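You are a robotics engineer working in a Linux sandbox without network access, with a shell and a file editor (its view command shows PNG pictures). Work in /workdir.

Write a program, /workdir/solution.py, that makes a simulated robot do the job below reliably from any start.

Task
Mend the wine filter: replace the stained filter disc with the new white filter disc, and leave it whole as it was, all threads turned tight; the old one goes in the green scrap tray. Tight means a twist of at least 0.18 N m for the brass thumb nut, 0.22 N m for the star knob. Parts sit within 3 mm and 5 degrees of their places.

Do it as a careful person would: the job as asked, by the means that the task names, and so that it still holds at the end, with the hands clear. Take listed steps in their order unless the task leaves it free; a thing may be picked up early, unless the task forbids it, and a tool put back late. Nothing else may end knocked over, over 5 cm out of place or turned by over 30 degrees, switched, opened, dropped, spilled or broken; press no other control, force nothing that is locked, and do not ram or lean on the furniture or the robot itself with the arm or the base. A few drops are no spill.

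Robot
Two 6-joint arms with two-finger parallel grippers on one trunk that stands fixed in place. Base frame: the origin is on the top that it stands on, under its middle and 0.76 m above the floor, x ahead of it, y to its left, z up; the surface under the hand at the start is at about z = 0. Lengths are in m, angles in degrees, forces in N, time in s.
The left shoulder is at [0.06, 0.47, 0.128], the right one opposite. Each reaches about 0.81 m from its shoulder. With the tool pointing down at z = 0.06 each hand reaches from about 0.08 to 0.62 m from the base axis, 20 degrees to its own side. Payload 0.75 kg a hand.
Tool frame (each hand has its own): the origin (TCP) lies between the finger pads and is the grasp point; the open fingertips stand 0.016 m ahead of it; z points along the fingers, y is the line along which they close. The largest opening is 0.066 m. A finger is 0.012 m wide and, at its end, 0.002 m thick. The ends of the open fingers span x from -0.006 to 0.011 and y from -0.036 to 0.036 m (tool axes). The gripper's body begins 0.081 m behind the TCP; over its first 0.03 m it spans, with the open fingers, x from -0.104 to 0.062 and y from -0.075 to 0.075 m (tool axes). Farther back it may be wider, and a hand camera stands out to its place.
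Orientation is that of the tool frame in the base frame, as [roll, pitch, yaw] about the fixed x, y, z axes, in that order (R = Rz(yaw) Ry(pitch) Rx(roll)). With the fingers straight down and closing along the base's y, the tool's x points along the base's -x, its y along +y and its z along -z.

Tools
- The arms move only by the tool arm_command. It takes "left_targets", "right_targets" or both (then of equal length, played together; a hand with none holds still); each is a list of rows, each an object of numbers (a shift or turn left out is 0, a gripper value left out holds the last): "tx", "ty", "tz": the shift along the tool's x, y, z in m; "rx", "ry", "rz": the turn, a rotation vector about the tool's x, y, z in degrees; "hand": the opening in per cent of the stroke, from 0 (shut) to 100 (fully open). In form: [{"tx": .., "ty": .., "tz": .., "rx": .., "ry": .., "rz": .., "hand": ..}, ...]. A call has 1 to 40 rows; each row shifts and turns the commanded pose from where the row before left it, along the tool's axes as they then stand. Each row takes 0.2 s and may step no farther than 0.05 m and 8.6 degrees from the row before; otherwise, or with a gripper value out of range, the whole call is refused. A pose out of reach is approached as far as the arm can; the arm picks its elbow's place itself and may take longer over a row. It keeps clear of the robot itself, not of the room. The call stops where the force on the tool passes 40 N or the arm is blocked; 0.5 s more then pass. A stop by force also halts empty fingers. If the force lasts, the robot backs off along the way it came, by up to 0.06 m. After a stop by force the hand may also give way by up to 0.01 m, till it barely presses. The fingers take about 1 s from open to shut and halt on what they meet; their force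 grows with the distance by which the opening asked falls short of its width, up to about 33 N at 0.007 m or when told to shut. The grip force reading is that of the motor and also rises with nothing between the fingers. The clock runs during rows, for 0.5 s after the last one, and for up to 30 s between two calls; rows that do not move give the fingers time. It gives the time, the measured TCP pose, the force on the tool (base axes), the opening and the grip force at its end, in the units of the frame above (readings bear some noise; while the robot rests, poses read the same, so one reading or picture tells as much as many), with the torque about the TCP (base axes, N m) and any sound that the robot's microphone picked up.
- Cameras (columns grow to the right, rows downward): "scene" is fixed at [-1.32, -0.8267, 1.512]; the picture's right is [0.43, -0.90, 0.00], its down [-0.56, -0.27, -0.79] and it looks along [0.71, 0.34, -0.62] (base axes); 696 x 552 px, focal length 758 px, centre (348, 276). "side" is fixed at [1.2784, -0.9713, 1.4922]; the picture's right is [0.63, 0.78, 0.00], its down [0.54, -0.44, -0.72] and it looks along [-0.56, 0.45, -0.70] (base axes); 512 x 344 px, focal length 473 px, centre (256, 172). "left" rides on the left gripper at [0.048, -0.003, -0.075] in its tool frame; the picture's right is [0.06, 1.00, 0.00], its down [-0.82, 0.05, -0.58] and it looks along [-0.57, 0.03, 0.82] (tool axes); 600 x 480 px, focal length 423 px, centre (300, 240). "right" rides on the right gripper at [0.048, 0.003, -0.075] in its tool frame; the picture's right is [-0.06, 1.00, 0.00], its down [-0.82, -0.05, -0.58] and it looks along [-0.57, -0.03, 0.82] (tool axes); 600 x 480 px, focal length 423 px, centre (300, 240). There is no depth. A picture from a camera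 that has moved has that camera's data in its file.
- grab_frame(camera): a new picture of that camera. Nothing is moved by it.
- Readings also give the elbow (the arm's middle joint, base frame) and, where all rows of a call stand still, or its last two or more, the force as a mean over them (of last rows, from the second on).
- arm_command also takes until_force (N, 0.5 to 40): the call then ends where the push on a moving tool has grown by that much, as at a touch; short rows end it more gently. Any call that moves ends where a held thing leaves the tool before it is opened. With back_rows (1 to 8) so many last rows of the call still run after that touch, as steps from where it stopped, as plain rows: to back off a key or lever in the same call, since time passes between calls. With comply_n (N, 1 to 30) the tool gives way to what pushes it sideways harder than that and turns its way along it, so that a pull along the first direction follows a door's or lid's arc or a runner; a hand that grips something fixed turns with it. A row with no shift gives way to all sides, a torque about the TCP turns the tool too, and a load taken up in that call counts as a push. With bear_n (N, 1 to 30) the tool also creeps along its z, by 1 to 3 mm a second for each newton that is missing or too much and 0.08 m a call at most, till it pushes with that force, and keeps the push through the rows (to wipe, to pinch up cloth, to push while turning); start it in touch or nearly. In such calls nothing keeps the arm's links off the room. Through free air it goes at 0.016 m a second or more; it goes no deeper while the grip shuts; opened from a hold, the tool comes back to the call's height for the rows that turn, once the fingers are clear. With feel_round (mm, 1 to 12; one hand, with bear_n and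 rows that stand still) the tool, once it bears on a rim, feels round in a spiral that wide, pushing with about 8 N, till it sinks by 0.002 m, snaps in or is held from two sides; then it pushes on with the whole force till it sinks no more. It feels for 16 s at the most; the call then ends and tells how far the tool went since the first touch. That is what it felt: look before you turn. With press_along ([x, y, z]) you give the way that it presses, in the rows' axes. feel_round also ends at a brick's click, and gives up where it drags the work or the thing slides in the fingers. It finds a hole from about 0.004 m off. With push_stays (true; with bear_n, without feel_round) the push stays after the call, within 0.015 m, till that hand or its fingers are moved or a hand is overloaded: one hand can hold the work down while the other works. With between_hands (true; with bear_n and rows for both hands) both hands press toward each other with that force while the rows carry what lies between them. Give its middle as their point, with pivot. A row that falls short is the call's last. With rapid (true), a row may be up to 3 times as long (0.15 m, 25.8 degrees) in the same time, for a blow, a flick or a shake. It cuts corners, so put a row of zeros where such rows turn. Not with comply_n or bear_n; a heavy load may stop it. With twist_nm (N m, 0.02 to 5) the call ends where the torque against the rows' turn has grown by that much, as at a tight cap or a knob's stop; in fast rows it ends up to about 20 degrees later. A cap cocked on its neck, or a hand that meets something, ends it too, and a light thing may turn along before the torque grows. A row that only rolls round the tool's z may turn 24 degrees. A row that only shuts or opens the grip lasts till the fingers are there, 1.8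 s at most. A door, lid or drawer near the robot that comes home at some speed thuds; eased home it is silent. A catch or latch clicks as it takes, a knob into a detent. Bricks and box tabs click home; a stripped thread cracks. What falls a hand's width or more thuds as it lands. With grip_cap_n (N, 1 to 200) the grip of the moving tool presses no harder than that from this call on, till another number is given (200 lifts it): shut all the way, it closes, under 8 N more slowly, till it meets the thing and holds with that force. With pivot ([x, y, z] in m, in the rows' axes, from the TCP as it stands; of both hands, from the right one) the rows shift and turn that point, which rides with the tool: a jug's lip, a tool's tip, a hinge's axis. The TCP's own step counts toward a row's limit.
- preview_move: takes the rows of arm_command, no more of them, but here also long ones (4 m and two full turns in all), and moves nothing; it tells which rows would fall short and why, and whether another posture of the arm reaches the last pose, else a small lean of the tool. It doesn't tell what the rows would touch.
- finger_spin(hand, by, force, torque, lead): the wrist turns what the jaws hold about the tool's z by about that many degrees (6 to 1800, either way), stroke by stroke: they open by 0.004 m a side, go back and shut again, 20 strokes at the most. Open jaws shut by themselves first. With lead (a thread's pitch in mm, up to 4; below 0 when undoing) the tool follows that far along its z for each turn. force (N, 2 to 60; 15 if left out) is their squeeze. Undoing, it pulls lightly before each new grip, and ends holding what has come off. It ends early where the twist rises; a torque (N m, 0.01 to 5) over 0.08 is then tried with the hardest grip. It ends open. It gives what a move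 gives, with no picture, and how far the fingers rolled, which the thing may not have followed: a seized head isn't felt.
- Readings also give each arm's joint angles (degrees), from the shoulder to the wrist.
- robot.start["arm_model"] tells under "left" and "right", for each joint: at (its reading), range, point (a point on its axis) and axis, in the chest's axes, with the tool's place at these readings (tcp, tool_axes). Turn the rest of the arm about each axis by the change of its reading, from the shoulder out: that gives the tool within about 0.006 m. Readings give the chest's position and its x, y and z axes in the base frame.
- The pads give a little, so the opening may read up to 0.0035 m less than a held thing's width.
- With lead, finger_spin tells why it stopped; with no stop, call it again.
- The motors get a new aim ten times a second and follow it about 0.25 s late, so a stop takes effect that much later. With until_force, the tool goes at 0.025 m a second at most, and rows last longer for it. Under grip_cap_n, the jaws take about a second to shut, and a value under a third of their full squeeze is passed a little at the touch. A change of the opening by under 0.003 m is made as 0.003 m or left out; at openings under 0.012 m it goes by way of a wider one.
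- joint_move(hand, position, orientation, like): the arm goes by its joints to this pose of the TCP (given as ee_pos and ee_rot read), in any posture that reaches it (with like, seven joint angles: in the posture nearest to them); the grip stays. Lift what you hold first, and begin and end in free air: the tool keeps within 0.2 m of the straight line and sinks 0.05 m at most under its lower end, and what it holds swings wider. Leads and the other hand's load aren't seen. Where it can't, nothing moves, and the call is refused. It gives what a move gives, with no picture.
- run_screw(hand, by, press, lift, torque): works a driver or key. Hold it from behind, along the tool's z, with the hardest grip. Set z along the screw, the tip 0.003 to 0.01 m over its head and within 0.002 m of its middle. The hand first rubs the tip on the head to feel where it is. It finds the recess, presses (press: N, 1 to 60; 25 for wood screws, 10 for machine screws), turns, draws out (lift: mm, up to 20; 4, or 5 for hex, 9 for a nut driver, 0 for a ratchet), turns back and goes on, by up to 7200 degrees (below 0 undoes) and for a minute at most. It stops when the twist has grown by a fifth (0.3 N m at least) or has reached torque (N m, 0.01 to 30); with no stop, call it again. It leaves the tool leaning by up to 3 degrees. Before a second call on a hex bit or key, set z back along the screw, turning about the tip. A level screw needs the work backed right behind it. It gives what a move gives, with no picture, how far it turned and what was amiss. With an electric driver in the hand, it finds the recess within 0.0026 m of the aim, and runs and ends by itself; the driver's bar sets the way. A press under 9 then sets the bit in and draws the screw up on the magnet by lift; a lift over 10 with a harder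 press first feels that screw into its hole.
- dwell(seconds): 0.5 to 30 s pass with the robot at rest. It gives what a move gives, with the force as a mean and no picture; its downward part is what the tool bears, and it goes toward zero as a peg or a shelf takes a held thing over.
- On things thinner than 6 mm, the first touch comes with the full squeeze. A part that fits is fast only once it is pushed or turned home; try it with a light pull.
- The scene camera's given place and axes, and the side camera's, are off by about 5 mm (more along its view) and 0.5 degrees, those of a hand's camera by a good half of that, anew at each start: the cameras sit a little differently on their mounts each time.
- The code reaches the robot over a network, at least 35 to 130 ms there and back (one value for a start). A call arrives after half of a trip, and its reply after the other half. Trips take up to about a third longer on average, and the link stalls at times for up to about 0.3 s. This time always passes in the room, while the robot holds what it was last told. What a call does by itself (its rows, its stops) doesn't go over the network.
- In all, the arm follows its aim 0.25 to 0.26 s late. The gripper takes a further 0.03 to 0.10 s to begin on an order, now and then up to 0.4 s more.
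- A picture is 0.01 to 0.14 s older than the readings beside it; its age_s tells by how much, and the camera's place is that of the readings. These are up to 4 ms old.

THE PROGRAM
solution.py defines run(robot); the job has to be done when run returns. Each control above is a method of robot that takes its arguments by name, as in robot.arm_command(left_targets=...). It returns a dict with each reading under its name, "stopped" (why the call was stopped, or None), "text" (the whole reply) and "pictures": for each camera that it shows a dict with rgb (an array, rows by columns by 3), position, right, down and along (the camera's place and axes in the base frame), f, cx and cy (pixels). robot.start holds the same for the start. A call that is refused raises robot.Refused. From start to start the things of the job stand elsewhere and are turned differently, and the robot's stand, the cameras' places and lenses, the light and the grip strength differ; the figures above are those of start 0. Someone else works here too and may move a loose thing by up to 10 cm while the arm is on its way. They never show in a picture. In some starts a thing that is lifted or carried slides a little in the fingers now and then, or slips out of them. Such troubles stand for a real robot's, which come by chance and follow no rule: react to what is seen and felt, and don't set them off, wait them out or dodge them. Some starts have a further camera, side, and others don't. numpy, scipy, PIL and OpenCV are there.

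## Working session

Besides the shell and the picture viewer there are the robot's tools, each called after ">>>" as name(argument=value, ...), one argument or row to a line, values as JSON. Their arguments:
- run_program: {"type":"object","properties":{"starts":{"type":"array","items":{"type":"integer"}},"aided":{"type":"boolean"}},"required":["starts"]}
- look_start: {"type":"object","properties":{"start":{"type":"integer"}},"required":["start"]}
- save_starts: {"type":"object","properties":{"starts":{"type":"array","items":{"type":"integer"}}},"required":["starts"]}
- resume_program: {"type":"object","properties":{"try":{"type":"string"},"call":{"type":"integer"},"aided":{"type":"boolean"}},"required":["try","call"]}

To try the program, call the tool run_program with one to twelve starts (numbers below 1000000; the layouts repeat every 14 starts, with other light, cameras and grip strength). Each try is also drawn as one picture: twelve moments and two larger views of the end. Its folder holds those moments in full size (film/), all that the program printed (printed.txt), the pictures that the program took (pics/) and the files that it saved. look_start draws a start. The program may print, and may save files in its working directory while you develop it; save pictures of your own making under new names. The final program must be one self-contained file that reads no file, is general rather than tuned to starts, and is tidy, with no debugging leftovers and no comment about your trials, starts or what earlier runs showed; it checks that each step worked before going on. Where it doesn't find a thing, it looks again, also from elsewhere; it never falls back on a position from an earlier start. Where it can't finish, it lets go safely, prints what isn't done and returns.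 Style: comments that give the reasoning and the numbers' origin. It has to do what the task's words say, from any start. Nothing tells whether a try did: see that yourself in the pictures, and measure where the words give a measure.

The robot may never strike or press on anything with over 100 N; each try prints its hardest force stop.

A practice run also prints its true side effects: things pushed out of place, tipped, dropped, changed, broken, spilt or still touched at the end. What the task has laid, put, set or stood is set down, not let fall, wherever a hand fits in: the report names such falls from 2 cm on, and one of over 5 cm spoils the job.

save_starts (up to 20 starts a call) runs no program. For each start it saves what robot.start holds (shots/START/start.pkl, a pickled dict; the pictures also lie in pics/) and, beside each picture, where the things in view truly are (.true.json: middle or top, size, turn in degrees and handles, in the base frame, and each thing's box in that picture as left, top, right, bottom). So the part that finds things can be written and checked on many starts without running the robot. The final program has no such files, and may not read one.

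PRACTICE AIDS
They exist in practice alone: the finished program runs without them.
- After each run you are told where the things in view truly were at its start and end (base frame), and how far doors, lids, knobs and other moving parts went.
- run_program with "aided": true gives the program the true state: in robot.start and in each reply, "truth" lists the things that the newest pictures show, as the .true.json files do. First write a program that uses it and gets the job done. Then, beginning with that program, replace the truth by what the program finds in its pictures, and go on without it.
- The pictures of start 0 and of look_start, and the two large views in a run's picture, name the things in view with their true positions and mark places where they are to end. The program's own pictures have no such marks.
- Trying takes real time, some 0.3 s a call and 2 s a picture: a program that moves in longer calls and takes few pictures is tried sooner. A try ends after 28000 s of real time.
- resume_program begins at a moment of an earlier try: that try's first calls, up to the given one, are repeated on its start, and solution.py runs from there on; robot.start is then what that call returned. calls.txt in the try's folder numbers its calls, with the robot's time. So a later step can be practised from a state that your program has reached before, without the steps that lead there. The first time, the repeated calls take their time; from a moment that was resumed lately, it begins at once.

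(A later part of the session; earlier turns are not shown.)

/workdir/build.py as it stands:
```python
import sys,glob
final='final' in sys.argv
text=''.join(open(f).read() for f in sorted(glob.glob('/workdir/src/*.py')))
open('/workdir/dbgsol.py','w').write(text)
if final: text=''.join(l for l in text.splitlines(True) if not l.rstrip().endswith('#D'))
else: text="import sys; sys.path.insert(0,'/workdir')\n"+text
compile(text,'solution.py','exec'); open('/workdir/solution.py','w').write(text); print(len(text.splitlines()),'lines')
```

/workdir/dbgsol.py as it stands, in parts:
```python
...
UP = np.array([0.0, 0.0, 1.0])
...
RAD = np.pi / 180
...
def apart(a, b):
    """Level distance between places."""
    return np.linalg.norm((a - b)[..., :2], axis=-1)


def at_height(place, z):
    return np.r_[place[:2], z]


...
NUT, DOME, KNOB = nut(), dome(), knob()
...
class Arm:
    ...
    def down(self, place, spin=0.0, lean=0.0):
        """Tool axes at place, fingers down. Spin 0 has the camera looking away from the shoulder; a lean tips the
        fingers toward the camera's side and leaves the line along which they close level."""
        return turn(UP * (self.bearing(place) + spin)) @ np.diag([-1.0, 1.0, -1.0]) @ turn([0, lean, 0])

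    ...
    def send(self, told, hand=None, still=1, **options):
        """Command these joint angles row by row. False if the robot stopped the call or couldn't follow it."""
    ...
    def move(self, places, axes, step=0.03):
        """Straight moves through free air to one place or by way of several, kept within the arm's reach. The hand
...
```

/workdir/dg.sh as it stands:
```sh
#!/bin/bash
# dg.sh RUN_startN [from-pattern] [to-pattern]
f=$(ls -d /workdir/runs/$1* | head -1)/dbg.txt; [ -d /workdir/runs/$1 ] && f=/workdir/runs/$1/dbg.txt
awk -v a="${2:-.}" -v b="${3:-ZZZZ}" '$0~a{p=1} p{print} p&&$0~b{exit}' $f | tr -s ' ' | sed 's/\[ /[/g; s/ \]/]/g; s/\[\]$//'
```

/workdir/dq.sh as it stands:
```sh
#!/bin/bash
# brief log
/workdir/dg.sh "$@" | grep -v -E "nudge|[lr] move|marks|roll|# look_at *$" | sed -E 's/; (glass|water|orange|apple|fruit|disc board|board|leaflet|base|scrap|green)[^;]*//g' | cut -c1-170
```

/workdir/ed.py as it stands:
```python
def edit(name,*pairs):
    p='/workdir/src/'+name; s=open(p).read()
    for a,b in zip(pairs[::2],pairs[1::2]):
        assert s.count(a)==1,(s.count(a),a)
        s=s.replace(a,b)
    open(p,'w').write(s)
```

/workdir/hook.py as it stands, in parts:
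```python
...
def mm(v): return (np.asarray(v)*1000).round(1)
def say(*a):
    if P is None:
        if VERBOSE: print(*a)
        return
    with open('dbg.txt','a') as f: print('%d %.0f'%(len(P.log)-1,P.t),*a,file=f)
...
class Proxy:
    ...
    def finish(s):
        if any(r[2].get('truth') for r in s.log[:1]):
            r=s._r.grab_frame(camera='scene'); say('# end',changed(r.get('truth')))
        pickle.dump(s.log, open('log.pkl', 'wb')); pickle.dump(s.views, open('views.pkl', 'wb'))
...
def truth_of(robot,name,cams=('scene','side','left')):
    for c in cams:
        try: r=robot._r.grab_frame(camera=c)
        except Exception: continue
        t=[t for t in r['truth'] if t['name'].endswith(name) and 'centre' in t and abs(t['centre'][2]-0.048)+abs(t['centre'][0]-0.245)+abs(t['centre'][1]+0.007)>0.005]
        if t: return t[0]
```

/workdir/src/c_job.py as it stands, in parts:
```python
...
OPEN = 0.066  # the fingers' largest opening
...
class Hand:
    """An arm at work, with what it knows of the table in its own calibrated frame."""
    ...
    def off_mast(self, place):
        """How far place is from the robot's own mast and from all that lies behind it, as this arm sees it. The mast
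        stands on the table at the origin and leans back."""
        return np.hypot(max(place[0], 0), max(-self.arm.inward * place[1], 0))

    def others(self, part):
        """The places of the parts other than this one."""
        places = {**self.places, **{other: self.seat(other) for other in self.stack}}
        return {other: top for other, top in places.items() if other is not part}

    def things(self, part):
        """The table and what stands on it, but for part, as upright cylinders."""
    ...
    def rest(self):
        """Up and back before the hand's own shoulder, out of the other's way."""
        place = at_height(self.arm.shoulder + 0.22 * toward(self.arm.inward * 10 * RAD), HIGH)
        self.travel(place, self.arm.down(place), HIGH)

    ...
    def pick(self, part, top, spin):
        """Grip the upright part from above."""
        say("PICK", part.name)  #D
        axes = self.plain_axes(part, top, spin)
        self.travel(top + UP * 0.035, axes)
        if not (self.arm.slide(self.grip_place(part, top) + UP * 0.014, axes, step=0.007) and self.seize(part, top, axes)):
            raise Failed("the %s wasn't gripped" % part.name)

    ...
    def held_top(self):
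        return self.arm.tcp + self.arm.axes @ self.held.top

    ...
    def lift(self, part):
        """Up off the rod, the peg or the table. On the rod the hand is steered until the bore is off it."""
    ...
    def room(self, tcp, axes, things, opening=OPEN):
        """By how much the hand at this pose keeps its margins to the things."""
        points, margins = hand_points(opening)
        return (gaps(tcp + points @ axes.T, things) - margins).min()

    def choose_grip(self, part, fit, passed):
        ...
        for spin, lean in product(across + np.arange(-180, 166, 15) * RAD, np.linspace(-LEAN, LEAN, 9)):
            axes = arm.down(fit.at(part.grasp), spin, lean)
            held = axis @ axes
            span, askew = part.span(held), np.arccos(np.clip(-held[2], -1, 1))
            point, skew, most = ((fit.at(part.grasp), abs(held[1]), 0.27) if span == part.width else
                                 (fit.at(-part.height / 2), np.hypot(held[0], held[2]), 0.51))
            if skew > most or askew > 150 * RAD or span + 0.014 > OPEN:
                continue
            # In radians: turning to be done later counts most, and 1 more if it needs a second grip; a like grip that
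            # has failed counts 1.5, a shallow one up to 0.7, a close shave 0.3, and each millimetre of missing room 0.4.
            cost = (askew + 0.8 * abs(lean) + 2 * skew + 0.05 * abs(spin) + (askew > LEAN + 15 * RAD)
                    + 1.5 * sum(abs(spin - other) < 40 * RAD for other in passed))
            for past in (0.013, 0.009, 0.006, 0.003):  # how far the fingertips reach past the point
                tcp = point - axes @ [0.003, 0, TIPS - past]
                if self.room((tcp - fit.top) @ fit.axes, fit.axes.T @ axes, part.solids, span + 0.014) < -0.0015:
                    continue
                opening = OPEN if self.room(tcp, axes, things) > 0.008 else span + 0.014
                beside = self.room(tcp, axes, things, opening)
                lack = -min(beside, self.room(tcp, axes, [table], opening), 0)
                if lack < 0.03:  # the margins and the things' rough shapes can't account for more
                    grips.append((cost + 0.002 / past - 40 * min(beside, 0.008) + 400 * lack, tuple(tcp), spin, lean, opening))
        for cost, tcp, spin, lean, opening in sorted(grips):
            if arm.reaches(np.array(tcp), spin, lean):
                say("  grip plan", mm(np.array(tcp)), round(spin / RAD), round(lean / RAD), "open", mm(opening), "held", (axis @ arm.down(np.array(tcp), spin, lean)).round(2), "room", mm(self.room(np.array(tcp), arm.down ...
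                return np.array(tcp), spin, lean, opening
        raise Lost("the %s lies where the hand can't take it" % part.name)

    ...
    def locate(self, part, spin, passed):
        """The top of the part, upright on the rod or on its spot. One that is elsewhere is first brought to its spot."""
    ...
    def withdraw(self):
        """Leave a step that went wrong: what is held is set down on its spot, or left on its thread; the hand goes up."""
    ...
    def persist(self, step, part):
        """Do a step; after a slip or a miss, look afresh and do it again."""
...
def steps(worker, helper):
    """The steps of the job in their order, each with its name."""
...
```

```bash
cd /workdir && python3 - <<'E'
from ed import edit
edit('c_job.py',
'''                opening = OPEN if self.room(tcp, axes, things) > 0.008 else span + 0.014
                beside = self.room(tcp, axes, things, opening)
                lack = -min(beside, self.room(tcp, axes, [table], opening), 0)
                if lack < 0.03:  # the margins and the things' rough shapes can't account for more
                    grips.append((cost + 0.002 / past - 40 * min(beside, 0.008) + 400 * lack, tuple(tcp), spin, lean, opening))
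''','''                for opening in (OPEN, span + 0.014):
                    beside = self.room(tcp, axes, things, opening)
                    lack = -min(beside, self.room(tcp, axes, [table], opening), 0)
                    if lack < 0.03:  # the margins and the things' rough shapes can't account for more
                        grips.append((cost + 0.002 / past + 0.05 * (opening < OPEN) - 40 * min(beside, 0.008) + 400 * lack,
                                      tuple(tcp), spin, lean, opening))
''',
'''            # In radians: turning to be done later counts most, and 1 more if it needs a second grip; a like grip that
            # has failed counts 1.5, a shallow one up to 0.7, a close shave 0.3, and each millimetre of missing room 0.4.''',
'''            # In radians: turning to be done later counts most, and 1 more if it needs a second grip; a like grip that
            # has failed counts 1.5, a shallow one up to 0.7, a close shave 0.3, and each millimetre of missing room 0.4.
            # With room to spare, the wide opening wins: it forgives more.''')
E
python3 build.py; python3 t_tight.py | grep -E "corner|101|free|^[0-9]"
cat > ex_nut.py <<'E'
import sys; sys.path.insert(0,'/workdir')
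import dbgsol as S
from dbgsol import *
import hook, traceback
def tell(robot,tag):
    t=hook.truth_of(robot,'nut',('left','scene'))
    say(tag, t and (mm(t['centre']),t['tilt'],t['yaw']))
    return t
def run(robot):
    rng=np.random.default_rng(int(abs(robot.start['pictures']['scene']['position'][0])*1e6))
    robot=Proxy(robot)
    h,helper=Hand(robot,'left',far=0.29),Hand(robot,'right',far=0.2); arm=h.arm
    ok=0
    try:
        for name,step in list(steps(h,helper))[:4]: step()
        for n in range(7):
            h.astray.pop(NUT,None)
            h.persist(lambda part,passed:h.pick(part,h.locate(part,0.0,passed),0.0),NUT)
            try:
                h.lift(NUT)
                while True:
                    p=h.foot+np.r_[rng.uniform(-0.06,0.14),rng.uniform(0.0,0.17),0]
                    if 0.055<apart(p,h.foot)<0.17 and all(apart(p,t)>o.radius+0.02 for o,t in h.others(NUT).items() if o not in h.stack) and h.off_mast(p)>0.14: break
                spin,lean=rng.uniform(-60,60)*RAD,rng.uniform(10,45)*RAD
                arm.move(at_height(arm.tcp,0.2),arm.axes); arm.move(at_height(p,0.2),arm.down(p,spin,lean))
                z=0.2
                for z in np.arange(rng.uniform(0.06,0.16),0.2,0.01):
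                    if h.room(at_height(p,z),arm.down(p,spin,lean),h.things(NUT))>0.01: break
                arm.move(at_height(p,z),arm.down(p,spin,lean))
                arm.load=None; arm.send([],hand=100)
                say('CHAOS',n,mm(p-h.foot),round(z,3),round(lean/RAD))
            except Failed as e: say('CHAOS fail',e)
            h.astray[NUT],h.places[NUT]=UP,h.held_top()
            h.withdraw()
            t0=robot.t
            h.persist(h.take_off,NUT); ok+=1
            say('RECOVERED',n,round(robot.t-t0))
    except (Failed,robot.Refused) as why:
        print('Stopped',why); say('FAILED',why)
        try: h.withdraw(); h.rest()
        except Exception as e: print(e)
    finally:
        print('recovered',ok); robot.finish()
E
cp ex_nut.py solution.py; python3 -c "import solution"
```

```text
1568 lines
101 [0.252, 0.117] 65 gap 1.9  grip plan [251.7 116.2  19.5] -54 -34 open 42.6 held [ 0.83 -0.   -0.56] room -0.7 cost 2.01
101 [0.252, 0.117] 90 gap 7.5  grip plan [252.  118.4  22.7] -29 -34 open 66.0 held [ 0.83  0.   -0.56] room 3.6 cost 1.56
101 [0.252, 0.117] 115 gap 2.3  grip plan [252.3 115.4  19.3] -19 -22 open 66.0 held [ 0.89 -0.26 -0.37] room 2.6 cost 3.09
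101 [0.252, 0.117] 245 gap 1.7  grip plan [252.4 117.9  25.7] 126 -11 open 42.6 held [ 0.98  0.   -0.2 ] room 0.0 cost 3.04
101 [0.252, 0.117] 270 gap 7.5  grip plan [252.  114.   22.2] -29 0 open 66.0 held [-1.  0. -0.] room 4.6 cost 2.63
101 [0.252, 0.117] 295 gap 2.1  grip plan [253.3 114.3  25.3] -4 0 open 42.6 held [-1.  0. -0.] room -0.4 cost 3.14
corner [0.266, 0.088] 0 gap -1.0  grip plan [266.   91.   22.4] 152 0 open 66.0 held [ 0. -1. -0.] room 2.8 cost 2.81
corner [0.266, 0.088] 90 gap -1.4  grip plan [266.   89.4  22.7] -28 -34 open 66.0 held [ 0.83  0.   -0.56] room 4.3 cost 1.53
corner [0.266, 0.088] 135 gap -1.7  grip plan [267.8  91.1  17.7] 122 11 open 66.0 held [-0.26  0.96 -0.05] room 1.4 cost 3.41
corner [0.266, 0.088] 180 gap -1.0  grip plan [266.   91.   22.4] 152 0 open 66.0 held [-0.  1. -0.] room 2.8 cost 2.81
free [0.4, 0.3] 0 gap 47.7  grip plan [403.  300.   18.4] 27 0 open 66.0 held [-1. -0. -0.] room 19.4 cost 2.43
free [0.4, 0.3] 90 gap 42.3  grip plan [400.  300.   19.4] -63 -45 open 66.0 held [ 0.71  0.   -0.71] room 19.6 cost 1.30
free [0.4, 0.3] 200 gap 51.9  grip plan [400.8 300.3  19.6] 47 -34 open 66.0 held [ 0.83  0.   -0.56] room 19.5 cost 1.33
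0.39284181594848633
0.5856673717498779
```

>>> run_program(
  starts=[108,109,110,111,112,113,114,115,116,117,118,119],
  aided=true,
)

```text
start 108: the program ran to its end; ended at 757 s after 512 calls; force stops 0; side effects: none; picture: runs/050_start108/film.png
truly, at the start (base frame, m): white filter disc middle [0.245, 0.043, 0.048], turned -90.0 degrees; white filter disc middle [0.27, 0.258, 0.028], turned -90.0 degrees; filter dome middle [0.245, 0.043, 0.078], turned -90.0 degrees; brass thumb nut middle [0.245, 0.043, 0.097], turned -90.0 degrees; star knob middle [0.245, 0.043, 0.14], turned -90.0 degrees; stained filter disc middle [0.245, 0.043, 0.076], turned -90.0 degrees; green scrap tray top [0.29, -0.198, 0.004], turned -85.0 degrees; wine filter base middle [0.245, 0.043, 0.067], turned -90.0 degrees; disc board middle [0.27, 0.258, 0.015], turned -90.0 degrees; scrap tray middle [0.29, -0.198, 0.014], turned -85.0 degrees; glass middle [0.572, 0.172, 0.045], turned -166.0 degrees; water carafe middle [0.61, 0.328, 0.105], turned 180.0 degrees
truly, at the end (base frame, m): white filter disc middle [0.245, 0.043, 0.048], turned -90.0 degrees; white filter disc middle [0.27, 0.258, 0.028], turned -90.0 degrees; filter dome middle [0.099, 0.164, 0.048], turned -105.0 degrees; brass thumb nut middle [0.169, 0.203, 0.015], turned -176.0 degrees; star knob middle [0.387, 0.125, 0.014], turned 61.0 degrees; stained filter disc middle [0.245, 0.043, 0.076], turned -90.0 degrees; green scrap tray top [0.29, -0.198, 0.004], turned -85.0 degrees; disc board middle [0.27, 0.259, 0.015], turned -91.0 degrees; wine filter leaflet middle [0.545, -0.399, 0.133], turned -88.0 degrees; orange middle [0.52, 0.513, 0.038], turned -178.0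 degrees; scrap tray middle [0.29, -0.198, 0.014], turned -85.0 degrees; fruit bowl middle [0.555, 0.503, 0.036], turned 180.0 degrees; water carafe middle [0.61, 0.328, 0.105], turned 180.0 degrees; apple middle [0.592, 0.504, 0.037], turned -179.0 degrees
Stopped the thumb nut can't be found
recovered 0

start 109: the program ran to its end; ended at 943 s after 695 calls; force stops 0; side effects: none; picture: runs/050_start109/film.png
truly, at the start (base frame, m): white filter disc middle [0.245, -0.007, 0.048], turned -90.0 degrees; white filter disc middle [0.27, 0.208, 0.028], turned -90.0 degrees; filter dome middle [0.245, -0.007, 0.078], turned -90.0 degrees; brass thumb nut middle [0.245, -0.007, 0.097], turned -90.0 degrees; star knob middle [0.245, -0.007, 0.14], turned -90.0 degrees; stained filter disc middle [0.245, -0.007, 0.076], turned -90.0 degrees; green scrap tray top [0.301, -0.233, 0.004], turned -103.0 degrees; scrap tray middle [0.301, -0.233, 0.014], turned -103.0 degrees; wine filter base middle [0.245, -0.007, 0.067], turned -90.0 degrees; disc board middle [0.27, 0.208, 0.015], turned -90.0 degrees; wine filter leaflet middle [0.535, -0.398, 0.133], turned -90.0 degrees; glass middle [0.586, 0.148, 0.045], turned -140.0 degrees; water carafe middle [0.61, 0.278, 0.105], turned 180.0 degrees
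truly, at the end (base frame, m): white filter disc middle [0.244, -0.004, 0.048], turned -91.0 degrees; white filter disc middle [0.27, 0.208, 0.028], turned -90.0 degrees; filter dome middle [0.087, 0.173, 0.048], turned -105.0 degrees; brass thumb nut middle [0.174, 0.16, 0.015], turned 33.0 degrees; star knob middle [0.425, 0.173, 0.014], turned 69.0 degrees; stained filter disc middle [0.244, -0.004, 0.076], turned -91.0 degrees; green scrap tray top [0.301, -0.233, 0.004], turned -103.0 degrees; wine filter leaflet middle [0.535, -0.398, 0.133], turned -90.0 degrees; orange middle [0.519, 0.465, 0.038], turned -177.0 degrees; scrap tray middle [0.301, -0.233, 0.014], turned -103.0 degrees; disc board middle [0.27, 0.209, 0.015], turned -90.0 degrees; fruit bowl middle [0.555, 0.455, 0.036], turned -180.0 degrees; apple middle [0.592, 0.457, 0.037], turned -179.0 degrees; water carafe middle [0.61, 0.278, 0.105], turned 180.0 degrees
Stopped the thumb nut can't be found
recovered 3

start 110: the program ran to its end; ended at 582 s after 456 calls; force stops 0; side effects: none; picture: runs/050_start110/film.png
truly, at the start (base frame, m): white filter disc middle [0.195, -0.007, 0.048], turned -90.0 degrees; white filter disc middle [0.22, 0.208, 0.028], turned -90.0 degrees; filter dome middle [0.195, -0.007, 0.078], turned -90.0 degrees; brass thumb nut middle [0.195, -0.007, 0.097], turned -90.0 degrees; star knob middle [0.195, -0.007, 0.14], turned -90.0 degrees; stained filter disc middle [0.195, -0.007, 0.076], turned -90.0 degrees; green scrap tray top [0.25, -0.226, 0.004], turned -83.0 degrees; wine filter base middle [0.195, -0.007, 0.067], turned -90.0 degrees; disc board middle [0.22, 0.208, 0.015], turned -90.0 degrees; scrap tray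 middle [0.25, -0.226, 0.014], turned -83.0 degrees; water carafe middle [0.56, 0.278, 0.105], turned 180.0 degrees; glass middle [0.564, 0.172, 0.045], turned -177.0 degrees; wine filter leaflet middle [0.503, -0.405, 0.133], turned -89.0 degrees
truly, at the end (base frame, m): white filter disc middle [0.166, -0.025, 0.048], turned -75.0 degrees; white filter disc middle [0.22, 0.208, 0.028], turned -90.0 degrees; filter dome middle [0.386, 0.125, 0.048], turned -45.0 degrees; brass thumb nut middle [0.166, -0.025, 0.102], turned -175.0 degrees; star knob middle [0.058, 0.187, 0.014], turned 19.0 degrees; stained filter disc middle [0.166, -0.025, 0.076], turned -75.0 degrees; green scrap tray top [0.25, -0.226, 0.004], turned -83.0 degrees; wine filter leaflet middle [0.503, -0.405, 0.133], turned -89.0 degrees; orange middle [0.47, 0.463, 0.038], turned -178.0 degrees; fruit bowl middle [0.505, 0.453, 0.036], turned 180.0 degrees; scrap tray middle [0.25, -0.226, 0.014], turned -83.0 degrees; apple middle [0.542, 0.454, 0.037], turned -179.0 degrees; disc board middle [0.22, 0.208, 0.015], turned -90.0 degrees; water carafe middle [0.56, 0.278, 0.105], turned 180.0 degrees
Trying again: the dome wasn't gripped
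Trying again: the dome wasn't gripped
Trying again: the dome wasn't gripped
Trying again: the dome wasn't gripped
Trying again: the thumb nut wasn't gripped
Trying again: the thumb nut can't be gripped again
Trying again: the thumb nut wasn't gripped
Trying again: the thumb nut wasn't gripped
Trying again: the thumb nut wasn't gripped
Trying again: the thumb nut wasn't gripped
Stopped the thumb nut couldn't be brought to its place
recovered 0

start 111: the program ran to its end; ended at 952 s after 683 calls; force stops 0; side effects: none; picture: runs/050_start111/film.png
truly, at the start (base frame, m): white filter disc middle [0.245, -0.007, 0.048], turned -90.0 degrees; white filter disc middle [0.27, 0.208, 0.028], turned -90.0 degrees; filter dome middle [0.245, -0.007, 0.078], turned -90.0 degrees; brass thumb nut middle [0.245, -0.007, 0.097], turned -90.0 degrees; star knob middle [0.245, -0.007, 0.14], turned -90.0 degrees; stained filter disc middle [0.245, -0.007, 0.076], turned -90.0 degrees; green scrap tray top [0.31, -0.251, 0.004], turned -85.0 degrees; scrap tray middle [0.31, -0.251, 0.014], turned -85.0 degrees; wine filter base middle [0.245, -0.007, 0.067], turned -90.0 degrees; disc board middle [0.27, 0.208, 0.015], turned -90.0 degrees; wine filter leaflet middle [0.55, -0.396, 0.133], turned -90.0 degrees; glass middle [0.576, 0.135, 0.045], turned 173.0 degrees; water carafe middle [0.61, 0.278, 0.105], turned 180.0 degrees
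truly, at the end (base frame, m): white filter disc middle [0.245, -0.006, 0.048], turned -89.0 degrees; white filter disc middle [0.27, 0.208, 0.028], turned -90.0 degrees; filter dome middle [0.087, 0.178, 0.048], turned -104.0 degrees; brass thumb nut middle [0.16, 0.152, 0.015], turned 155.0 degrees; star knob middle [0.424, 0.173, 0.014], turned 68.0 degrees; stained filter disc middle [0.245, -0.006, 0.076], turned -89.0 degrees; green scrap tray top [0.31, -0.251, 0.004], turned -85.0 degrees; wine filter leaflet middle [0.55, -0.396, 0.133], turned -90.0 degrees; scrap tray middle [0.31, -0.251, 0.014], turned -85.0 degrees; orange middle [0.52, 0.461, 0.038], turned -175.0 degrees; disc board middle [0.27, 0.208, 0.015], turned -90.0 degrees; fruit bowl middle [0.555, 0.453, 0.036], turned -180.0 degrees; apple middle [0.592, 0.454, 0.037], turned -179.0 degrees; water carafe middle [0.61, 0.278, 0.105], turned 180.0 degrees
Stopped the thumb nut can't be found
recovered 1

start 112: the program ran to its end; ended at 1080 s after 792 calls; force stops 0; side effects: filter nut was dropped, not set down; picture: runs/050_start112/film.png
truly, at the start (base frame, m): white filter disc middle [0.145, 0.043, 0.048], turned -90.0 degrees; white filter disc middle [0.17, 0.258, 0.028], turned -90.0 degrees; filter dome middle [0.145, 0.043, 0.078], turned -90.0 degrees; brass thumb nut middle [0.145, 0.043, 0.097], turned -90.0 degrees; star knob middle [0.145, 0.043, 0.14], turned -90.0 degrees; stained filter disc middle [0.145, 0.043, 0.076], turned -90.0 degrees; green scrap tray top [0.219, -0.211, 0.004], turned -92.0 degrees; glass middle [0.465, 0.227, 0.045], turned -171.0 degrees; disc board middle [0.17, 0.258, 0.015], turned -90.0 degrees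; wine filter base middle [0.145, 0.043, 0.067], turned -90.0 degrees; scrap tray middle [0.219, -0.211, 0.014], turned -92.0 degrees; water carafe middle [0.51, 0.328, 0.105], turned 180.0 degrees; wine filter leaflet middle [0.45, -0.38, 0.133], turned -88.0 degrees; orange middle [0.42, 0.513, 0.038], turned -178.0 degrees; fruit bowl middle [0.455, 0.503, 0.036], turned 180.0 degrees; apple middle [0.492, 0.504, 0.037], turned -179.0 degrees
truly, at the end (base frame, m): white filter disc middle [0.145, 0.043, 0.048], turned -90.0 degrees; white filter disc middle [0.17, 0.26, 0.028], turned -92.0 degrees; filter dome middle [0.331, 0.076, 0.048], turned -67.0 degrees; brass thumb nut middle [0.325, 0.225, 0.008], turned 146.0 degrees; star knob middle [0.02, 0.192, 0.014], turned 14.0 degrees; stained filter disc middle [0.145, 0.043, 0.076], turned -90.0 degrees; green scrap tray top [0.219, -0.211, 0.004], turned -92.0 degrees; glass middle [0.465, 0.227, 0.045], turned -171.0 degrees; disc board middle [0.17, 0.26, 0.015], turned -89.0 degrees; water carafe middle [0.51, 0.328, 0.105], turned 180.0 degrees; wine filter base middle [0.145, 0.043, 0.067], turned -90.0 degrees; wine filter leaflet middle [0.45, -0.38, 0.133], turned -88.0 degrees; orange middle [0.42, 0.513, 0.038], turned -178.0 degrees; fruit bowl middle [0.455, 0.503, 0.036], turned 180.0 degrees; apple middle [0.492, 0.504, 0.037], turned -179.0 degrees; scrap tray middle [0.219, -0.211, 0.014], turned -92.0 degrees
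recovered 7

start 113: the program ran to its end; ended at 689 s after 496 calls; force stops 0; side effects: filter nut on the floor; picture: runs/050_start113/film.png
truly, at the start (base frame, m): white filter disc middle [0.245, -0.007, 0.048], turned -90.0 degrees; white filter disc middle [0.27, 0.208, 0.028], turned -90.0 degrees; filter dome middle [0.245, -0.007, 0.078], turned -90.0 degrees; brass thumb nut middle [0.245, -0.007, 0.097], turned -90.0 degrees; star knob middle [0.245, -0.007, 0.14], turned -90.0 degrees; stained filter disc middle [0.245, -0.007, 0.076], turned -90.0 degrees; green scrap tray top [0.314, -0.229, 0.004], turned -102.0 degrees; scrap tray middle [0.314, -0.229, 0.014], turned -102.0 degrees; wine filter base middle [0.245, -0.007, 0.067], turned -90.0 degrees; disc board middle [0.27, 0.208, 0.015], turned -90.0 degrees; wine filter leaflet middle [0.54, -0.415, 0.133], turned -89.0 degrees; glass middle [0.603, 0.15, 0.045], turned -170.0 degrees; water carafe middle [0.61, 0.278, 0.105], turned 180.0 degrees
truly, at the end (base frame, m): white filter disc middle [0.245, -0.007, 0.048], turned -90.0 degrees; white filter disc middle [0.27, 0.208, 0.028], turned -90.0 degrees; filter dome middle [0.094, 0.177, 0.048], turned -104.0 degrees; star knob middle [0.418, 0.163, 0.014], turned 66.0 degrees; stained filter disc middle [0.245, -0.007, 0.076], turned -90.0 degrees; green scrap tray top [0.314, -0.229, 0.004], turned -102.0 degrees; wine filter leaflet middle [0.54, -0.415, 0.133], turned -89.0 degrees; orange middle [0.52, 0.463, 0.038], turned -178.0 degrees; scrap tray middle [0.314, -0.229, 0.014], turned -102.0 degrees; disc board middle [0.27, 0.208, 0.015], turned -90.0 degrees; fruit bowl middle [0.555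, 0.453, 0.036], turned 180.0 degrees; apple middle [0.592, 0.454, 0.037], turned -179.0 degrees; water carafe middle [0.61, 0.278, 0.105], turned 180.0 degrees
Stopped the thumb nut can't be found
recovered 0

start 114: the program ran to its end; ended at 2886 s after 1867 calls; force stops 4, the hardest at 47 N; side effects: none; picture: runs/050_start114/film.png
truly, at the start (base frame, m): white filter disc middle [0.245, -0.007, 0.048], turned -90.0 degrees; white filter disc middle [0.27, 0.208, 0.028], turned -90.0 degrees; filter dome middle [0.245, -0.007, 0.078], turned -90.0 degrees; brass thumb nut middle [0.245, -0.007, 0.097], turned -90.0 degrees; star knob middle [0.245, -0.007, 0.14], turned -90.0 degrees; stained filter disc middle [0.245, -0.007, 0.076], turned -90.0 degrees; green scrap tray top [0.302, -0.224, 0.004], turned -81.0 degrees; wine filter base middle [0.245, -0.007, 0.067], turned -90.0 degrees; scrap tray middle [0.302, -0.224, 0.014], turned -81.0 degrees; disc board middle [0.27, 0.208, 0.015], turned -90.0 degrees; glass middle [0.598, 0.13, 0.045], turned 169.0 degrees; water carafe middle [0.61, 0.278, 0.105], turned 180.0 degrees
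truly, at the end (base frame, m): 
Trying again: the left hand met something
Trying again: the left hand met something
Trying again: the left hand met something
Trying again: the left hand met something
recovered 7

start 115: the program ran to its end; ended at 856 s after 682 calls; force stops 0; side effects: none; picture: runs/050_start115/film.png
truly, at the start (base frame, m): white filter disc middle [0.245, -0.007, 0.048], turned -90.0 degrees; white filter disc middle [0.27, 0.208, 0.028], turned -90.0 degrees; filter dome middle [0.245, -0.007, 0.078], turned -90.0 degrees; brass thumb nut middle [0.245, -0.007, 0.097], turned -90.0 degrees; star knob middle [0.245, -0.007, 0.14], turned -90.0 degrees; stained filter disc middle [0.245, -0.007, 0.076], turned -90.0 degrees; green scrap tray top [0.269, -0.274, 0.004], turned -92.0 degrees; wine filter base middle [0.245, -0.007, 0.067], turned -90.0 degrees; disc board middle [0.27, 0.208, 0.015], turned -90.0 degrees; scrap tray middle [0.269, -0.274, 0.014], turned -92.0 degrees; glass middle [0.585, 0.134, 0.045], turned -176.0 degrees; water carafe middle [0.61, 0.278, 0.105], turned 180.0 degrees; wine filter leaflet middle [0.553, -0.396, 0.133], turned -90.0 degrees
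truly, at the end (base frame, m): white filter disc middle [0.245, -0.007, 0.048], turned -90.0 degrees; white filter disc middle [0.27, 0.209, 0.028], turned -90.0 degrees; filter dome middle [0.091, 0.175, 0.048], turned -106.0 degrees; brass thumb nut middle [0.412, 0.284, 0.008], turned 168.0 degrees; star knob middle [0.426, 0.174, 0.014], turned 69.0 degrees; stained filter disc middle [0.245, -0.007, 0.076], turned -90.0 degrees; green scrap tray top [0.269, -0.274, 0.004], turned -92.0 degrees; disc board middle [0.27, 0.209, 0.015], turned -90.0 degrees; water carafe middle [0.61, 0.278, 0.105], turned 180.0 degrees; orange middle [0.52, 0.463, 0.038], turned -178.0 degrees; fruit bowl middle [0.555, 0.453, 0.036], turned 180.0 degrees; glass middle [0.585, 0.134, 0.045], turned -176.0 degrees; apple middle [0.592, 0.454, 0.037], turned -179.0 degrees; wine filter base middle [0.245, -0.007, 0.067], turned -90.0 degrees; scrap tray middle [0.269, -0.274, 0.014], turned -92.0 degrees; wine filter leaflet middle [0.553, -0.396, 0.133], turned -90.0 degrees
recovered 7

start 116: the program ran to its end; ended at 1070 s after 825 calls; force stops 0; side effects: none; picture: runs/050_start116/film.png
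truly, at the start (base frame, m): white filter disc middle [0.245, -0.007, 0.048], turned -90.0 degrees; white filter disc middle [0.27, 0.208, 0.028], turned -90.0 degrees; filter dome middle [0.245, -0.007, 0.078], turned -90.0 degrees; brass thumb nut middle [0.245, -0.007, 0.097], turned -90.0 degrees; star knob middle [0.245, -0.007, 0.14], turned -90.0 degrees; stained filter disc middle [0.245, -0.007, 0.076], turned -90.0 degrees; green scrap tray top [0.313, -0.248, 0.004], turned -80.0 degrees; wine filter base middle [0.245, -0.007, 0.067], turned -90.0 degrees; disc board middle [0.27, 0.208, 0.015], turned -90.0 degrees; scrap tray middle [0.313, -0.248, 0.014], turned -80.0 degrees; glass middle [0.597, 0.13, 0.045], turned 156.0 degrees; water carafe middle [0.61, 0.278, 0.105], turned 180.0 degrees
truly, at the end (base frame, m): white filter disc middle [0.245, -0.008, 0.048], turned -91.0 degrees; white filter disc middle [0.269, 0.211, 0.028], turned -90.0 degrees; filter dome middle [0.061, 0.269, 0.048], turned -103.0 degrees; brass thumb nut middle [0.411, 0.284, 0.008], turned -100.0 degrees; star knob middle [0.425, 0.174, 0.014], turned 69.0 degrees; stained filter disc middle [0.245, -0.008, 0.076], turned -91.0 degrees; green scrap tray top [0.313, -0.248, 0.004], turned -80.0 degrees; disc board middle [0.269, 0.211, 0.015], turned -89.0 degrees; water carafe middle [0.61, 0.278, 0.105], turned 180.0 degrees; orange middle [0.52, 0.463, 0.038], turned -178.0 degrees; fruit bowl middle [0.555, 0.453, 0.036], turned 180.0 degrees; glass middle [0.597, 0.13, 0.045], turned 156.0 degrees; apple middle [0.592, 0.454, 0.037], turned -179.0 degrees; wine filter base middle [0.246, -0.008, 0.067], turned -91.0 degrees; wine filter leaflet middle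 [0.552, -0.424, 0.133], turned -90.0 degrees; scrap tray middle [0.313, -0.248, 0.014], turned -80.0 degrees
Trying again: the thumb nut wasn't gripped
recovered 7

start 117: the program ran to its end; ended at 1097 s after 842 calls; force stops 0; side effects: none; picture: runs/050_start117/film.png
truly, at the start (base frame, m): white filter disc middle [0.245, -0.007, 0.048], turned -90.0 degrees; white filter disc middle [0.27, 0.208, 0.028], turned -90.0 degrees; filter dome middle [0.245, -0.007, 0.078], turned -90.0 degrees; brass thumb nut middle [0.245, -0.007, 0.097], turned -90.0 degrees; star knob middle [0.245, -0.007, 0.14], turned -90.0 degrees; stained filter disc middle [0.245, -0.007, 0.076], turned -90.0 degrees; green scrap tray top [0.296, -0.219, 0.004], turned -93.0 degrees; wine filter base middle [0.245, -0.007, 0.067], turned -90.0 degrees; disc board middle [0.27, 0.208, 0.015], turned -90.0 degrees; scrap tray middle [0.296, -0.219, 0.014], turned -93.0 degrees; glass middle [0.591, 0.125, 0.045], turned -175.0 degrees; water carafe middle [0.61, 0.278, 0.105], turned 180.0 degrees
truly, at the end (base frame, m): white filter disc middle [0.245, -0.007, 0.048], turned -90.0 degrees; white filter disc middle [0.27, 0.209, 0.028], turned -90.0 degrees; filter dome middle [0.093, 0.175, 0.048], turned -104.0 degrees; brass thumb nut middle [0.414, 0.283, 0.008], turned -69.0 degrees; star knob middle [0.43, 0.171, 0.014], turned 69.0 degrees; stained filter disc middle [0.245, -0.007, 0.076], turned -90.0 degrees; green scrap tray top [0.296, -0.219, 0.004], turned -93.0 degrees; disc board middle [0.27, 0.209, 0.015], turned -90.0 degrees; water carafe middle [0.61, 0.278, 0.105], turned 180.0 degrees; orange middle [0.52, 0.461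, 0.038], turned -174.0 degrees; fruit bowl middle [0.556, 0.453, 0.036], turned -179.0 degrees; glass middle [0.593, 0.126, 0.045], turned -176.0 degrees; apple middle [0.593, 0.455, 0.037], turned -179.0 degrees; wine filter base middle [0.245, -0.007, 0.067], turned -90.0 degrees; wine filter leaflet middle [0.538, -0.439, 0.133], turned -89.0 degrees; scrap tray middle [0.296, -0.219, 0.014], turned -93.0 degrees
recovered 7

start 118: the program ran to its end; ended at 528 s after 395 calls; force stops 0; side effects: none; picture: runs/050_start118/film.png
truly, at the start (base frame, m): white filter disc middle [0.145, 0.043, 0.048], turned -90.0 degrees; white filter disc middle [0.17, 0.258, 0.028], turned -90.0 degrees; filter dome middle [0.145, 0.043, 0.078], turned -90.0 degrees; star knob middle [0.145, 0.043, 0.14], turned -90.0 degrees; stained filter disc middle [0.145, 0.043, 0.076], turned -90.0 degrees; green scrap tray top [0.223, -0.19, 0.004], turned -76.0 degrees; scrap tray middle [0.223, -0.19, 0.014], turned -76.0 degrees; disc board middle [0.17, 0.258, 0.015], turned -90.0 degrees; glass middle [0.492, 0.22, 0.045], turned -159.0 degrees; water carafe middle [0.51, 0.328, 0.105], turned 180.0 degrees; wine filter base middle [0.145, 0.043, 0.067], turned -90.0 degrees; wine filter leaflet middle [0.454, -0.379, 0.133], turned -88.0 degrees; orange middle [0.42, 0.513, 0.038], turned -178.0 degrees; fruit bowl middle [0.455, 0.503, 0.036], turned 180.0 degrees; apple middle [0.492, 0.504, 0.037], turned -179.0 degrees
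truly, at the end (base frame, m): white filter disc middle [0.144, 0.045, 0.048], turned -92.0 degrees; white filter disc middle [0.17, 0.259, 0.028], turned -90.0 degrees; filter dome middle [0.329, 0.076, 0.048], turned -69.0 degrees; brass thumb nut middle [0.031, 0.054, 0.015], turned 71.0 degrees; star knob middle [0.019, 0.192, 0.014], turned 15.0 degrees; stained filter disc middle [0.144, 0.045, 0.076], turned -92.0 degrees; green scrap tray top [0.223, -0.19, 0.004], turned -76.0 degrees; wine filter base middle [0.144, 0.045, 0.067], turned -92.0 degrees; wine filter leaflet middle [0.454, -0.379, 0.133], turned -88.0 degrees; disc board middle [0.17, 0.259, 0.015], turned -90.0 degrees; scrap tray middle [0.223, -0.19, 0.014], turned -76.0 degrees
Trying again: the thumb nut wasn't gripped
Trying again: the thumb nut wasn't gripped
Trying again: the left hand met something
Trying again: the left hand met something
Trying again: the left hand met something
Trying again: the left hand met something
Stopped the thumb nut couldn't be brought to its place
the left hand met something
recovered 0

start 119: the program ran to its end; ended at 973 s after 742 calls; force stops 0; side effects: none; picture: runs/050_start119/film.png
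truly, at the start (base frame, m): white filter disc middle [0.245, -0.007, 0.048], turned -90.0 degrees; white filter disc middle [0.27, 0.208, 0.028], turned -90.0 degrees; filter dome middle [0.245, -0.007, 0.078], turned -90.0 degrees; brass thumb nut middle [0.245, -0.007, 0.097], turned -90.0 degrees; star knob middle [0.245, -0.007, 0.14], turned -90.0 degrees; stained filter disc middle [0.245, -0.007, 0.076], turned -90.0 degrees; green scrap tray top [0.302, -0.233, 0.004], turned -84.0 degrees; wine filter base middle [0.245, -0.007, 0.067], turned -90.0 degrees; disc board middle [0.27, 0.208, 0.015], turned -90.0 degrees; scrap tray middle [0.302, -0.233, 0.014], turned -84.0 degrees; glass middle [0.584, 0.127, 0.045], turned -154.0 degrees; water carafe middle [0.61, 0.278, 0.105], turned 180.0 degrees
truly, at the end (base frame, m): white filter disc middle [0.245, -0.007, 0.048], turned -90.0 degrees; white filter disc middle [0.27, 0.21, 0.028], turned -92.0 degrees; filter dome middle [0.09, 0.176, 0.048], turned -105.0 degrees; brass thumb nut middle [0.416, 0.279, 0.008], turned 169.0 degrees; star knob middle [0.423, 0.175, 0.014], turned 68.0 degrees; stained filter disc middle [0.245, -0.007, 0.076], turned -90.0 degrees; green scrap tray top [0.302, -0.233, 0.004], turned -84.0 degrees; disc board middle [0.27, 0.21, 0.015], turned -91.0 degrees; water carafe middle [0.61, 0.278, 0.105], turned 180.0 degrees; orange middle [0.52, 0.463, 0.038], turned -178.0 degrees; fruit bowl middle [0.555, 0.453, 0.036], turned 180.0 degrees; glass middle [0.584, 0.127, 0.045], turned -154.0 degrees; apple middle [0.592, 0.454, 0.037], turned -179.0 degrees; wine filter base middle [0.245, -0.007, 0.067], turned -90.0 degrees; wine filter leaflet middle [0.55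, -0.404, 0.133], turned -91.0 degrees; scrap tray middle [0.302, -0.233, 0.014], turned -84.0 degrees
recovered 7
```

```bash
cd /workdir; ./dq.sh 050_start110 | cut -c1-150 | head -150
```

```text
9 12 # lookouts white (195, -7, 48) t0 y-90.0; white (220, 208, 28) t0 y-90.0; dome (195, -7, 78) t0 y-90.0; nut (195, -7, 97) t0 y-90.0; knob (195, -
9 12 find new disc [229.1 221.2 55.4] d [-43.2 54.4 13.4] share 0.96 [-1.5 -1.5]
12 16 find new disc [228.2 214. 59.3] d [-0.9 -7.3 3.9] share 0.99 [-1.8 -1.]
12 16 cal [221.3 211.4 57.5] 0.0 [-0.8 0. 0. 1.8 0. 0.]
15 20 # look_at fruit bowl (505, 453, 36) t0 y180.0
15 20 find new disc [225.6 216.6 55.4] d [4.3 5.2 -2.1] share 0.98 [0.3 -0.5]
15 20 cal [221.1 217.8 58.4] 0.7 [-0.9 -2.6 1.2 2.1 1.3 -0.1]
18 24 find new disc [219.3 215.3 58.6] d [-1.8 -2.5 0.2] share 0.98 [-0.1 0.2]
18 24 cal [219.2 217.7 57.1] 1.8 [-0.9 -3. 2.1 2.3 0.7 -0.5]
22 29 find new disc [220.2 216.9 59.7] d [1. -0.8 2.5] share 0.98 [0.2 0.]
22 29 cal [219.8 216.2 57.] 1.8 [-0.9 -2. 1.5 2.3 0.5 0.3]
25 35 find new disc [224.2 210.6 60.9] d [4.4 -5.6 3.9] share 0.99 [0.6 -0.4]
25 35 cal [220.5 214.4 57.5] 3.3 [-1.2 -1.8 0.9 2.5 0.8 -0.8]
28 42 find new disc [218.8 210.6 64.5] d [-1.6 -3.8 7.1] share 0.99 [0.1 -0.5]
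28 42 cal [220. 212.8 57.1] 2.7 [-1. -1.6 1. 2.5 0.4 -1.]
30 44 find new disc [216.9 208.6 64.6] d [-3.2 -4.2 7.5] share 0.99 [0.1 -0.5]
30 44 cal [219.4 210.8 56.7] 3.6 [-0.9 -1.3 1. 2.5 0.1 -1.5]
33 49 find star knob [198.2 -2.7 168.8] d [-21.1 -2.7 1.1] share 0.83 [0. 0.]
35 51 # hover star knob 
35 51 find star knob [193.5 -2.1 172.7] d [-4.8 0.7 3.9] share 0.90 [0. 0.]
35 51 heading 4 -42.3 518
35 51 heading 2 86.4 28
38 55 # hover star knob 
38 55 find star knob [206.7 -5.9 173.1] d [13.2 -3.8 5.4] share 0.93 [0. -0.]
38 55 PICK star knob
43 59 # seize star knob 
43 59 find star knob [206.6 -6.5 173.6] d [-0.1 -0.7 0.5] share 0.85 [0. -0.]
53 70 ready [0.2 0.2 -0.2]
54 72 grip 0.0385 [202.2 -8.3 167.5]
56 74 blocked at [202.3 -8.3 167.5]
61 78 # seize star knob 
61 78 find star knob [206.5 -8.1 173.6] d [-0.1 -1.6 -0.] share 0.92 [0. 0.]
64 82 ready [0.2 0.1 -0.8]
65 84 grip 0.038 [202.2 -10.8 167.]
69 93 blocked at [193.2 -18.3 167.9]
74 101 # seize star knob white (189, -14, 48) t0 y-83.0; dome (189, -14, 78) t0 y-83.0; nut (189, -14, 97) t0 y-83.0; knob (189, -14, 141) t0 y-122.0;
74 101 find star knob [200.3 -14.6 174.7] d [-6.3 -6.5 0.] share 0.86 [-0. 0.]
78 106 ready [0.4 -0.1 0.2]
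79 107 grip 0.0385 [196.2 -16.2 167.4]
83 115 blocked at [193.7 -16.8 168.8]
88 123 # seize star knob knob (189, -14, 142) t0 y-157.0
88 123 find star knob [200.7 -14.6 175.7] d [0.5 0. -0.2] share 0.90 [0. -0.]
91 126 ready [-0.1 0.9 0.7]
92 128 grip 0.0389 [196. -15.9 166.7]
96 136 blocked at [194. -16.4 167.6]
101 144 # seize star knob knob (189, -14, 143) t0 y170.0
101 144 find star knob [200.6 -14.9 177.1] d [-0.1 -0.3 0.3] share 0.83 [0. -0.]
105 148 ready [0.3 0. -0.2]
106 149 grip 0.0385 [196.5 -16.4 169.8]
110 158 blocked at [186.1 -20.7 171.2]
115 165 # seize star knob white (181, -16, 48) t0 y-81.0; white (220, 208, 28) t0 y-90.0; dome (181, -16, 78) t0 y-81.0; nut (181, -16, 97) t0 y-81.0;
115 165 find star knob [193.1 -17.8 178.] d [-7.5 -2.9 -0.3] share 0.80 [0. -0.]
119 170 ready [0.3 -0.8 -0.2]
120 172 grip 0.0383 [189.3 -19.8 170.]
124 180 blocked at [177.7 -24.8 171.3]
129 188 # seize star knob white (173, -20, 48) t0 y-79.0; dome (173, -20, 78) t0 y-79.0; nut (173, -20, 97) t0 y-79.0; knob (173, -20, 145) t0 y105.0;
129 188 find star knob [184.9 -21.6 179.8] d [-8.2 -3.8 0.7] share 0.84 [0. 0.]
134 194 ready [-0.1 -0.2 0.2]
135 195 grip 0.0385 [181.1 -23.4 172.2]
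139 204 blocked at [170.7 -28.6 173.8]
144 211 # seize star knob white (166, -24, 48) t0 y-75.0; white (220, 208, 28) t0 y-90.0; dome (165, -25, 78) t0 y-75.0; nut (166, -24, 97) t0 y-75.0;
144 211 find star knob [178.4 -27.5 180.6] d [-6.5 -5.9 -0.4] share 0.85 [0. -0.]
153 221 ready [-0.1 0.4 0.6]
154 223 grip 0.0385 [173.5 -27.2 173.1]
158 231 OFF after 8
158 231 PUT star knob [64.4 182.2 14.7]
160 235 # in_hand star knob dome (166, -25, 78) t0 y-75.0; knob (61, 183, 54) t3 y18.0
160 235 find star knob [67.3 178.7 84.5] d [3.8 -2.4 -0.6] share 0.80 [0.6 1.7]
160 235 held star knob [0.7 -4.8 -7.] slid [0.6 -4.4 0.6] [-1.4 0.1] share 0.80 0.0385
165 240 blocked at [60.4 183.2 37.1]
165 240 down at [0.1 -1.6 2.4]
170 245 # hover star knob knob (58, 187, 14) t0 y19.0
170 245 find star knob [64.8 182.7 42.3] d [0.3 1.9 0.5] share 0.78 [-0. 0.]
174 252 # hover dome 
174 252 find dome [164.3 -19.8 146.7] d [-14.1 7.8 5.9] share 0.97 [0. 0.]
174 252 PICK dome
177 254 # seize dome 
177 254 find dome [164.6 -19. 146.6] d [0.4 0.8 -0.] share 0.83 [0. 0.]
183 261 ready [-0.6 0.1 0.6]
184 262 grip 0.0068 [170.1 -19.2 149.9]
184 262 AGAIN the dome wasn't gripped
190 269 # hover dome 
190 269 find dome [164.8 -18.8 146.3] d [0.2 0.2 -0.3] share 1.00 [0. 0.]
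190 269 PICK dome
195 273 # seize dome 
195 273 find dome [164.5 -18.9 146.3] d [-0.3 -0.1 -0.] share 0.88 [0. 0.]
198 276 ready [-0.5 -0.6 0.4]
199 278 grip 0.0047 [170. -17.5 149.4]
199 278 AGAIN the dome wasn't gripped
200 279 EVENT ['stopped in row 2 (left hand): the held thing left the tool; the commanded pose is now the measured one']
205 284 # hover dome dome (165, -25, 78) t0 y-75.0
205 284 find dome [164.6 -18.9 146.5] d [0. -0. 0.3] share 1.00 [0. 0.]
205 284 PICK dome
211 290 # seize dome 
211 290 find dome [164.6 -18.6 146.4] d [0.1 0.4 -0.2] share 0.88 [0. 0.]
217 297 ready [-0.1 0.5 1.2]
218 298 grip 0.0032 [170.1 -16.3 149.9]
218 298 AGAIN the dome wasn't gripped
219 300 EVENT ['stopped in row 2 (left hand): the held thing left the tool; the commanded pose is now the measured one']
224 305 # hover dome 
224 305 find dome [164.8 -19.1 146.5] d [0.1 -0.5 0.1] share 1.00 [0. 0.]
224 305 PICK dome
229 309 # seize dome 
229 309 find dome [164.7 -18.8 146.3] d [-0.1 0.3 -0.2] share 0.85 [0. 0.]
234 315 ready [-0.2 -0.4 -0.2]
235 316 grip 0.0 [169.7 -16. 150.8]
235 316 AGAIN the dome wasn't gripped
241 322 # hover dome white (166, -25, 48) t0 y-75.0; nut (166, -25, 97) t0 y-75.0; stained (166, -25, 76) t0 y-75.0
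241 322 find dome [164.9 -19.3 146.6] d [0.2 -0.5 0.3] share 0.99 [0. 0.]
241 322 PICK dome
246 327 # seize dome 
246 327 find dome [164.7 -18.8 146.4] d [-0.2 0.4 -0.2] share 0.83 [0. 0.]
250 331 ready [0.4 -0.3 1.4]
251 333 grip 0.0335 [168.8 -17.4 147.]
254 336 PUT dome [380.2 128.7 14.7]
256 340 # in_hand dome dome (383, 124, 82) t1 y-44.0; nut (166, -24, 97) t0 y-75.0; stained (166, -24, 76) t0 y-75.0
256 340 find dome [378.4 127.3 148.5] d [-3.6 -3.5 2.5] share 0.93 [1.1 1.3]
256 340 held dome [-0.5 -4.8 0.4] slid [-0.1 -5. -2.4] [0.6 0.9] share 0.93 0.0335
260 345 blocked at [383.6 131.3 114.5]
260 345 down at [0.2 -1. 3.3]
265 350 # hover dome dome (386, 125, 48) t0 y-45.0
265 350 find dome [380.1 127.5 113.8] d [-0.4 -0.2 3.] share 0.96 [0. -0.]
269 356 # hover thumb nut 
269 356 find thumb nut [177.4 -23.1 124.3] d [12.7 -4.3 4.6] share 0.71 [0. -0.]
269 356 PICK thumb nut
276 363 # seize thumb nut 
276 363 find thumb nut [177.8 -25.1 124.9] d [0.3 -2. 0.5] share 0.78 [0. -0.]
282 370 ready [-0.4 0.8 1.2]
283 371 grip 0.0058 [173.7 -27.4 128.3]
283 371 AGAIN the thumb nut wasn't gripped
289 378 # hover thumb nut white (166, -24, 48) t0 y-75.0; white (220, 208, 28) t0 y-90.0
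289 378 find thumb nut [177.2 -24.2 125.1] d [-0.5 0.8 0.3] share 0.71 [0. -0.]
289 378 PICK thumb nut
294 382 # seize thumb nut 
294 382 find thumb nut [177.8 -24.7 125.3] d [0.6 -0.4 0.2] share 0.78 [0. -0.]
298 387 ready [0. -0.3 0.5]
299 388 grip 0.0286 [172.3 -25.2 127.4]
303 396 blocked at [170.8 -26. 127.5]
308 404 # seize thumb nut white (166, -25, 48) t0 y-75.0; nut (166, -25, 99) t0 y-114.0; stained (166, -25, 76) t0 y-75.0
308 404 find thumb nut [177.4 -26.3 126.4] d [-0.4 -1.6 -0.5] share 0.77 [0. -0.]
311 407 ready [0. 0.4 -0.7]
312 409 grip 0.0058 [172.8 -28. 130.2]
317 413 # seize thumb nut 
317 413 find thumb nut [177.4 -26.3 126.8] d [-0.4 -1.6 -0.1] share 0.77 [0. -0.]
320 417 ready [0.6 0.1 0.6]
321 418 grip 0.0286 [172.7 -27.9 127.5]
325 427 blocked at [170.4 -27.2 127.6]
330 434 # seize thumb nut nut (166, -25, 101) t0 y-147.0
330 434 find thumb nut [177.4 -26.2 128.5] d [0. 0.1 0.1] share 0.81 [0. -0.]
337 442 ready [-0.3 -0.1 0.2]
```

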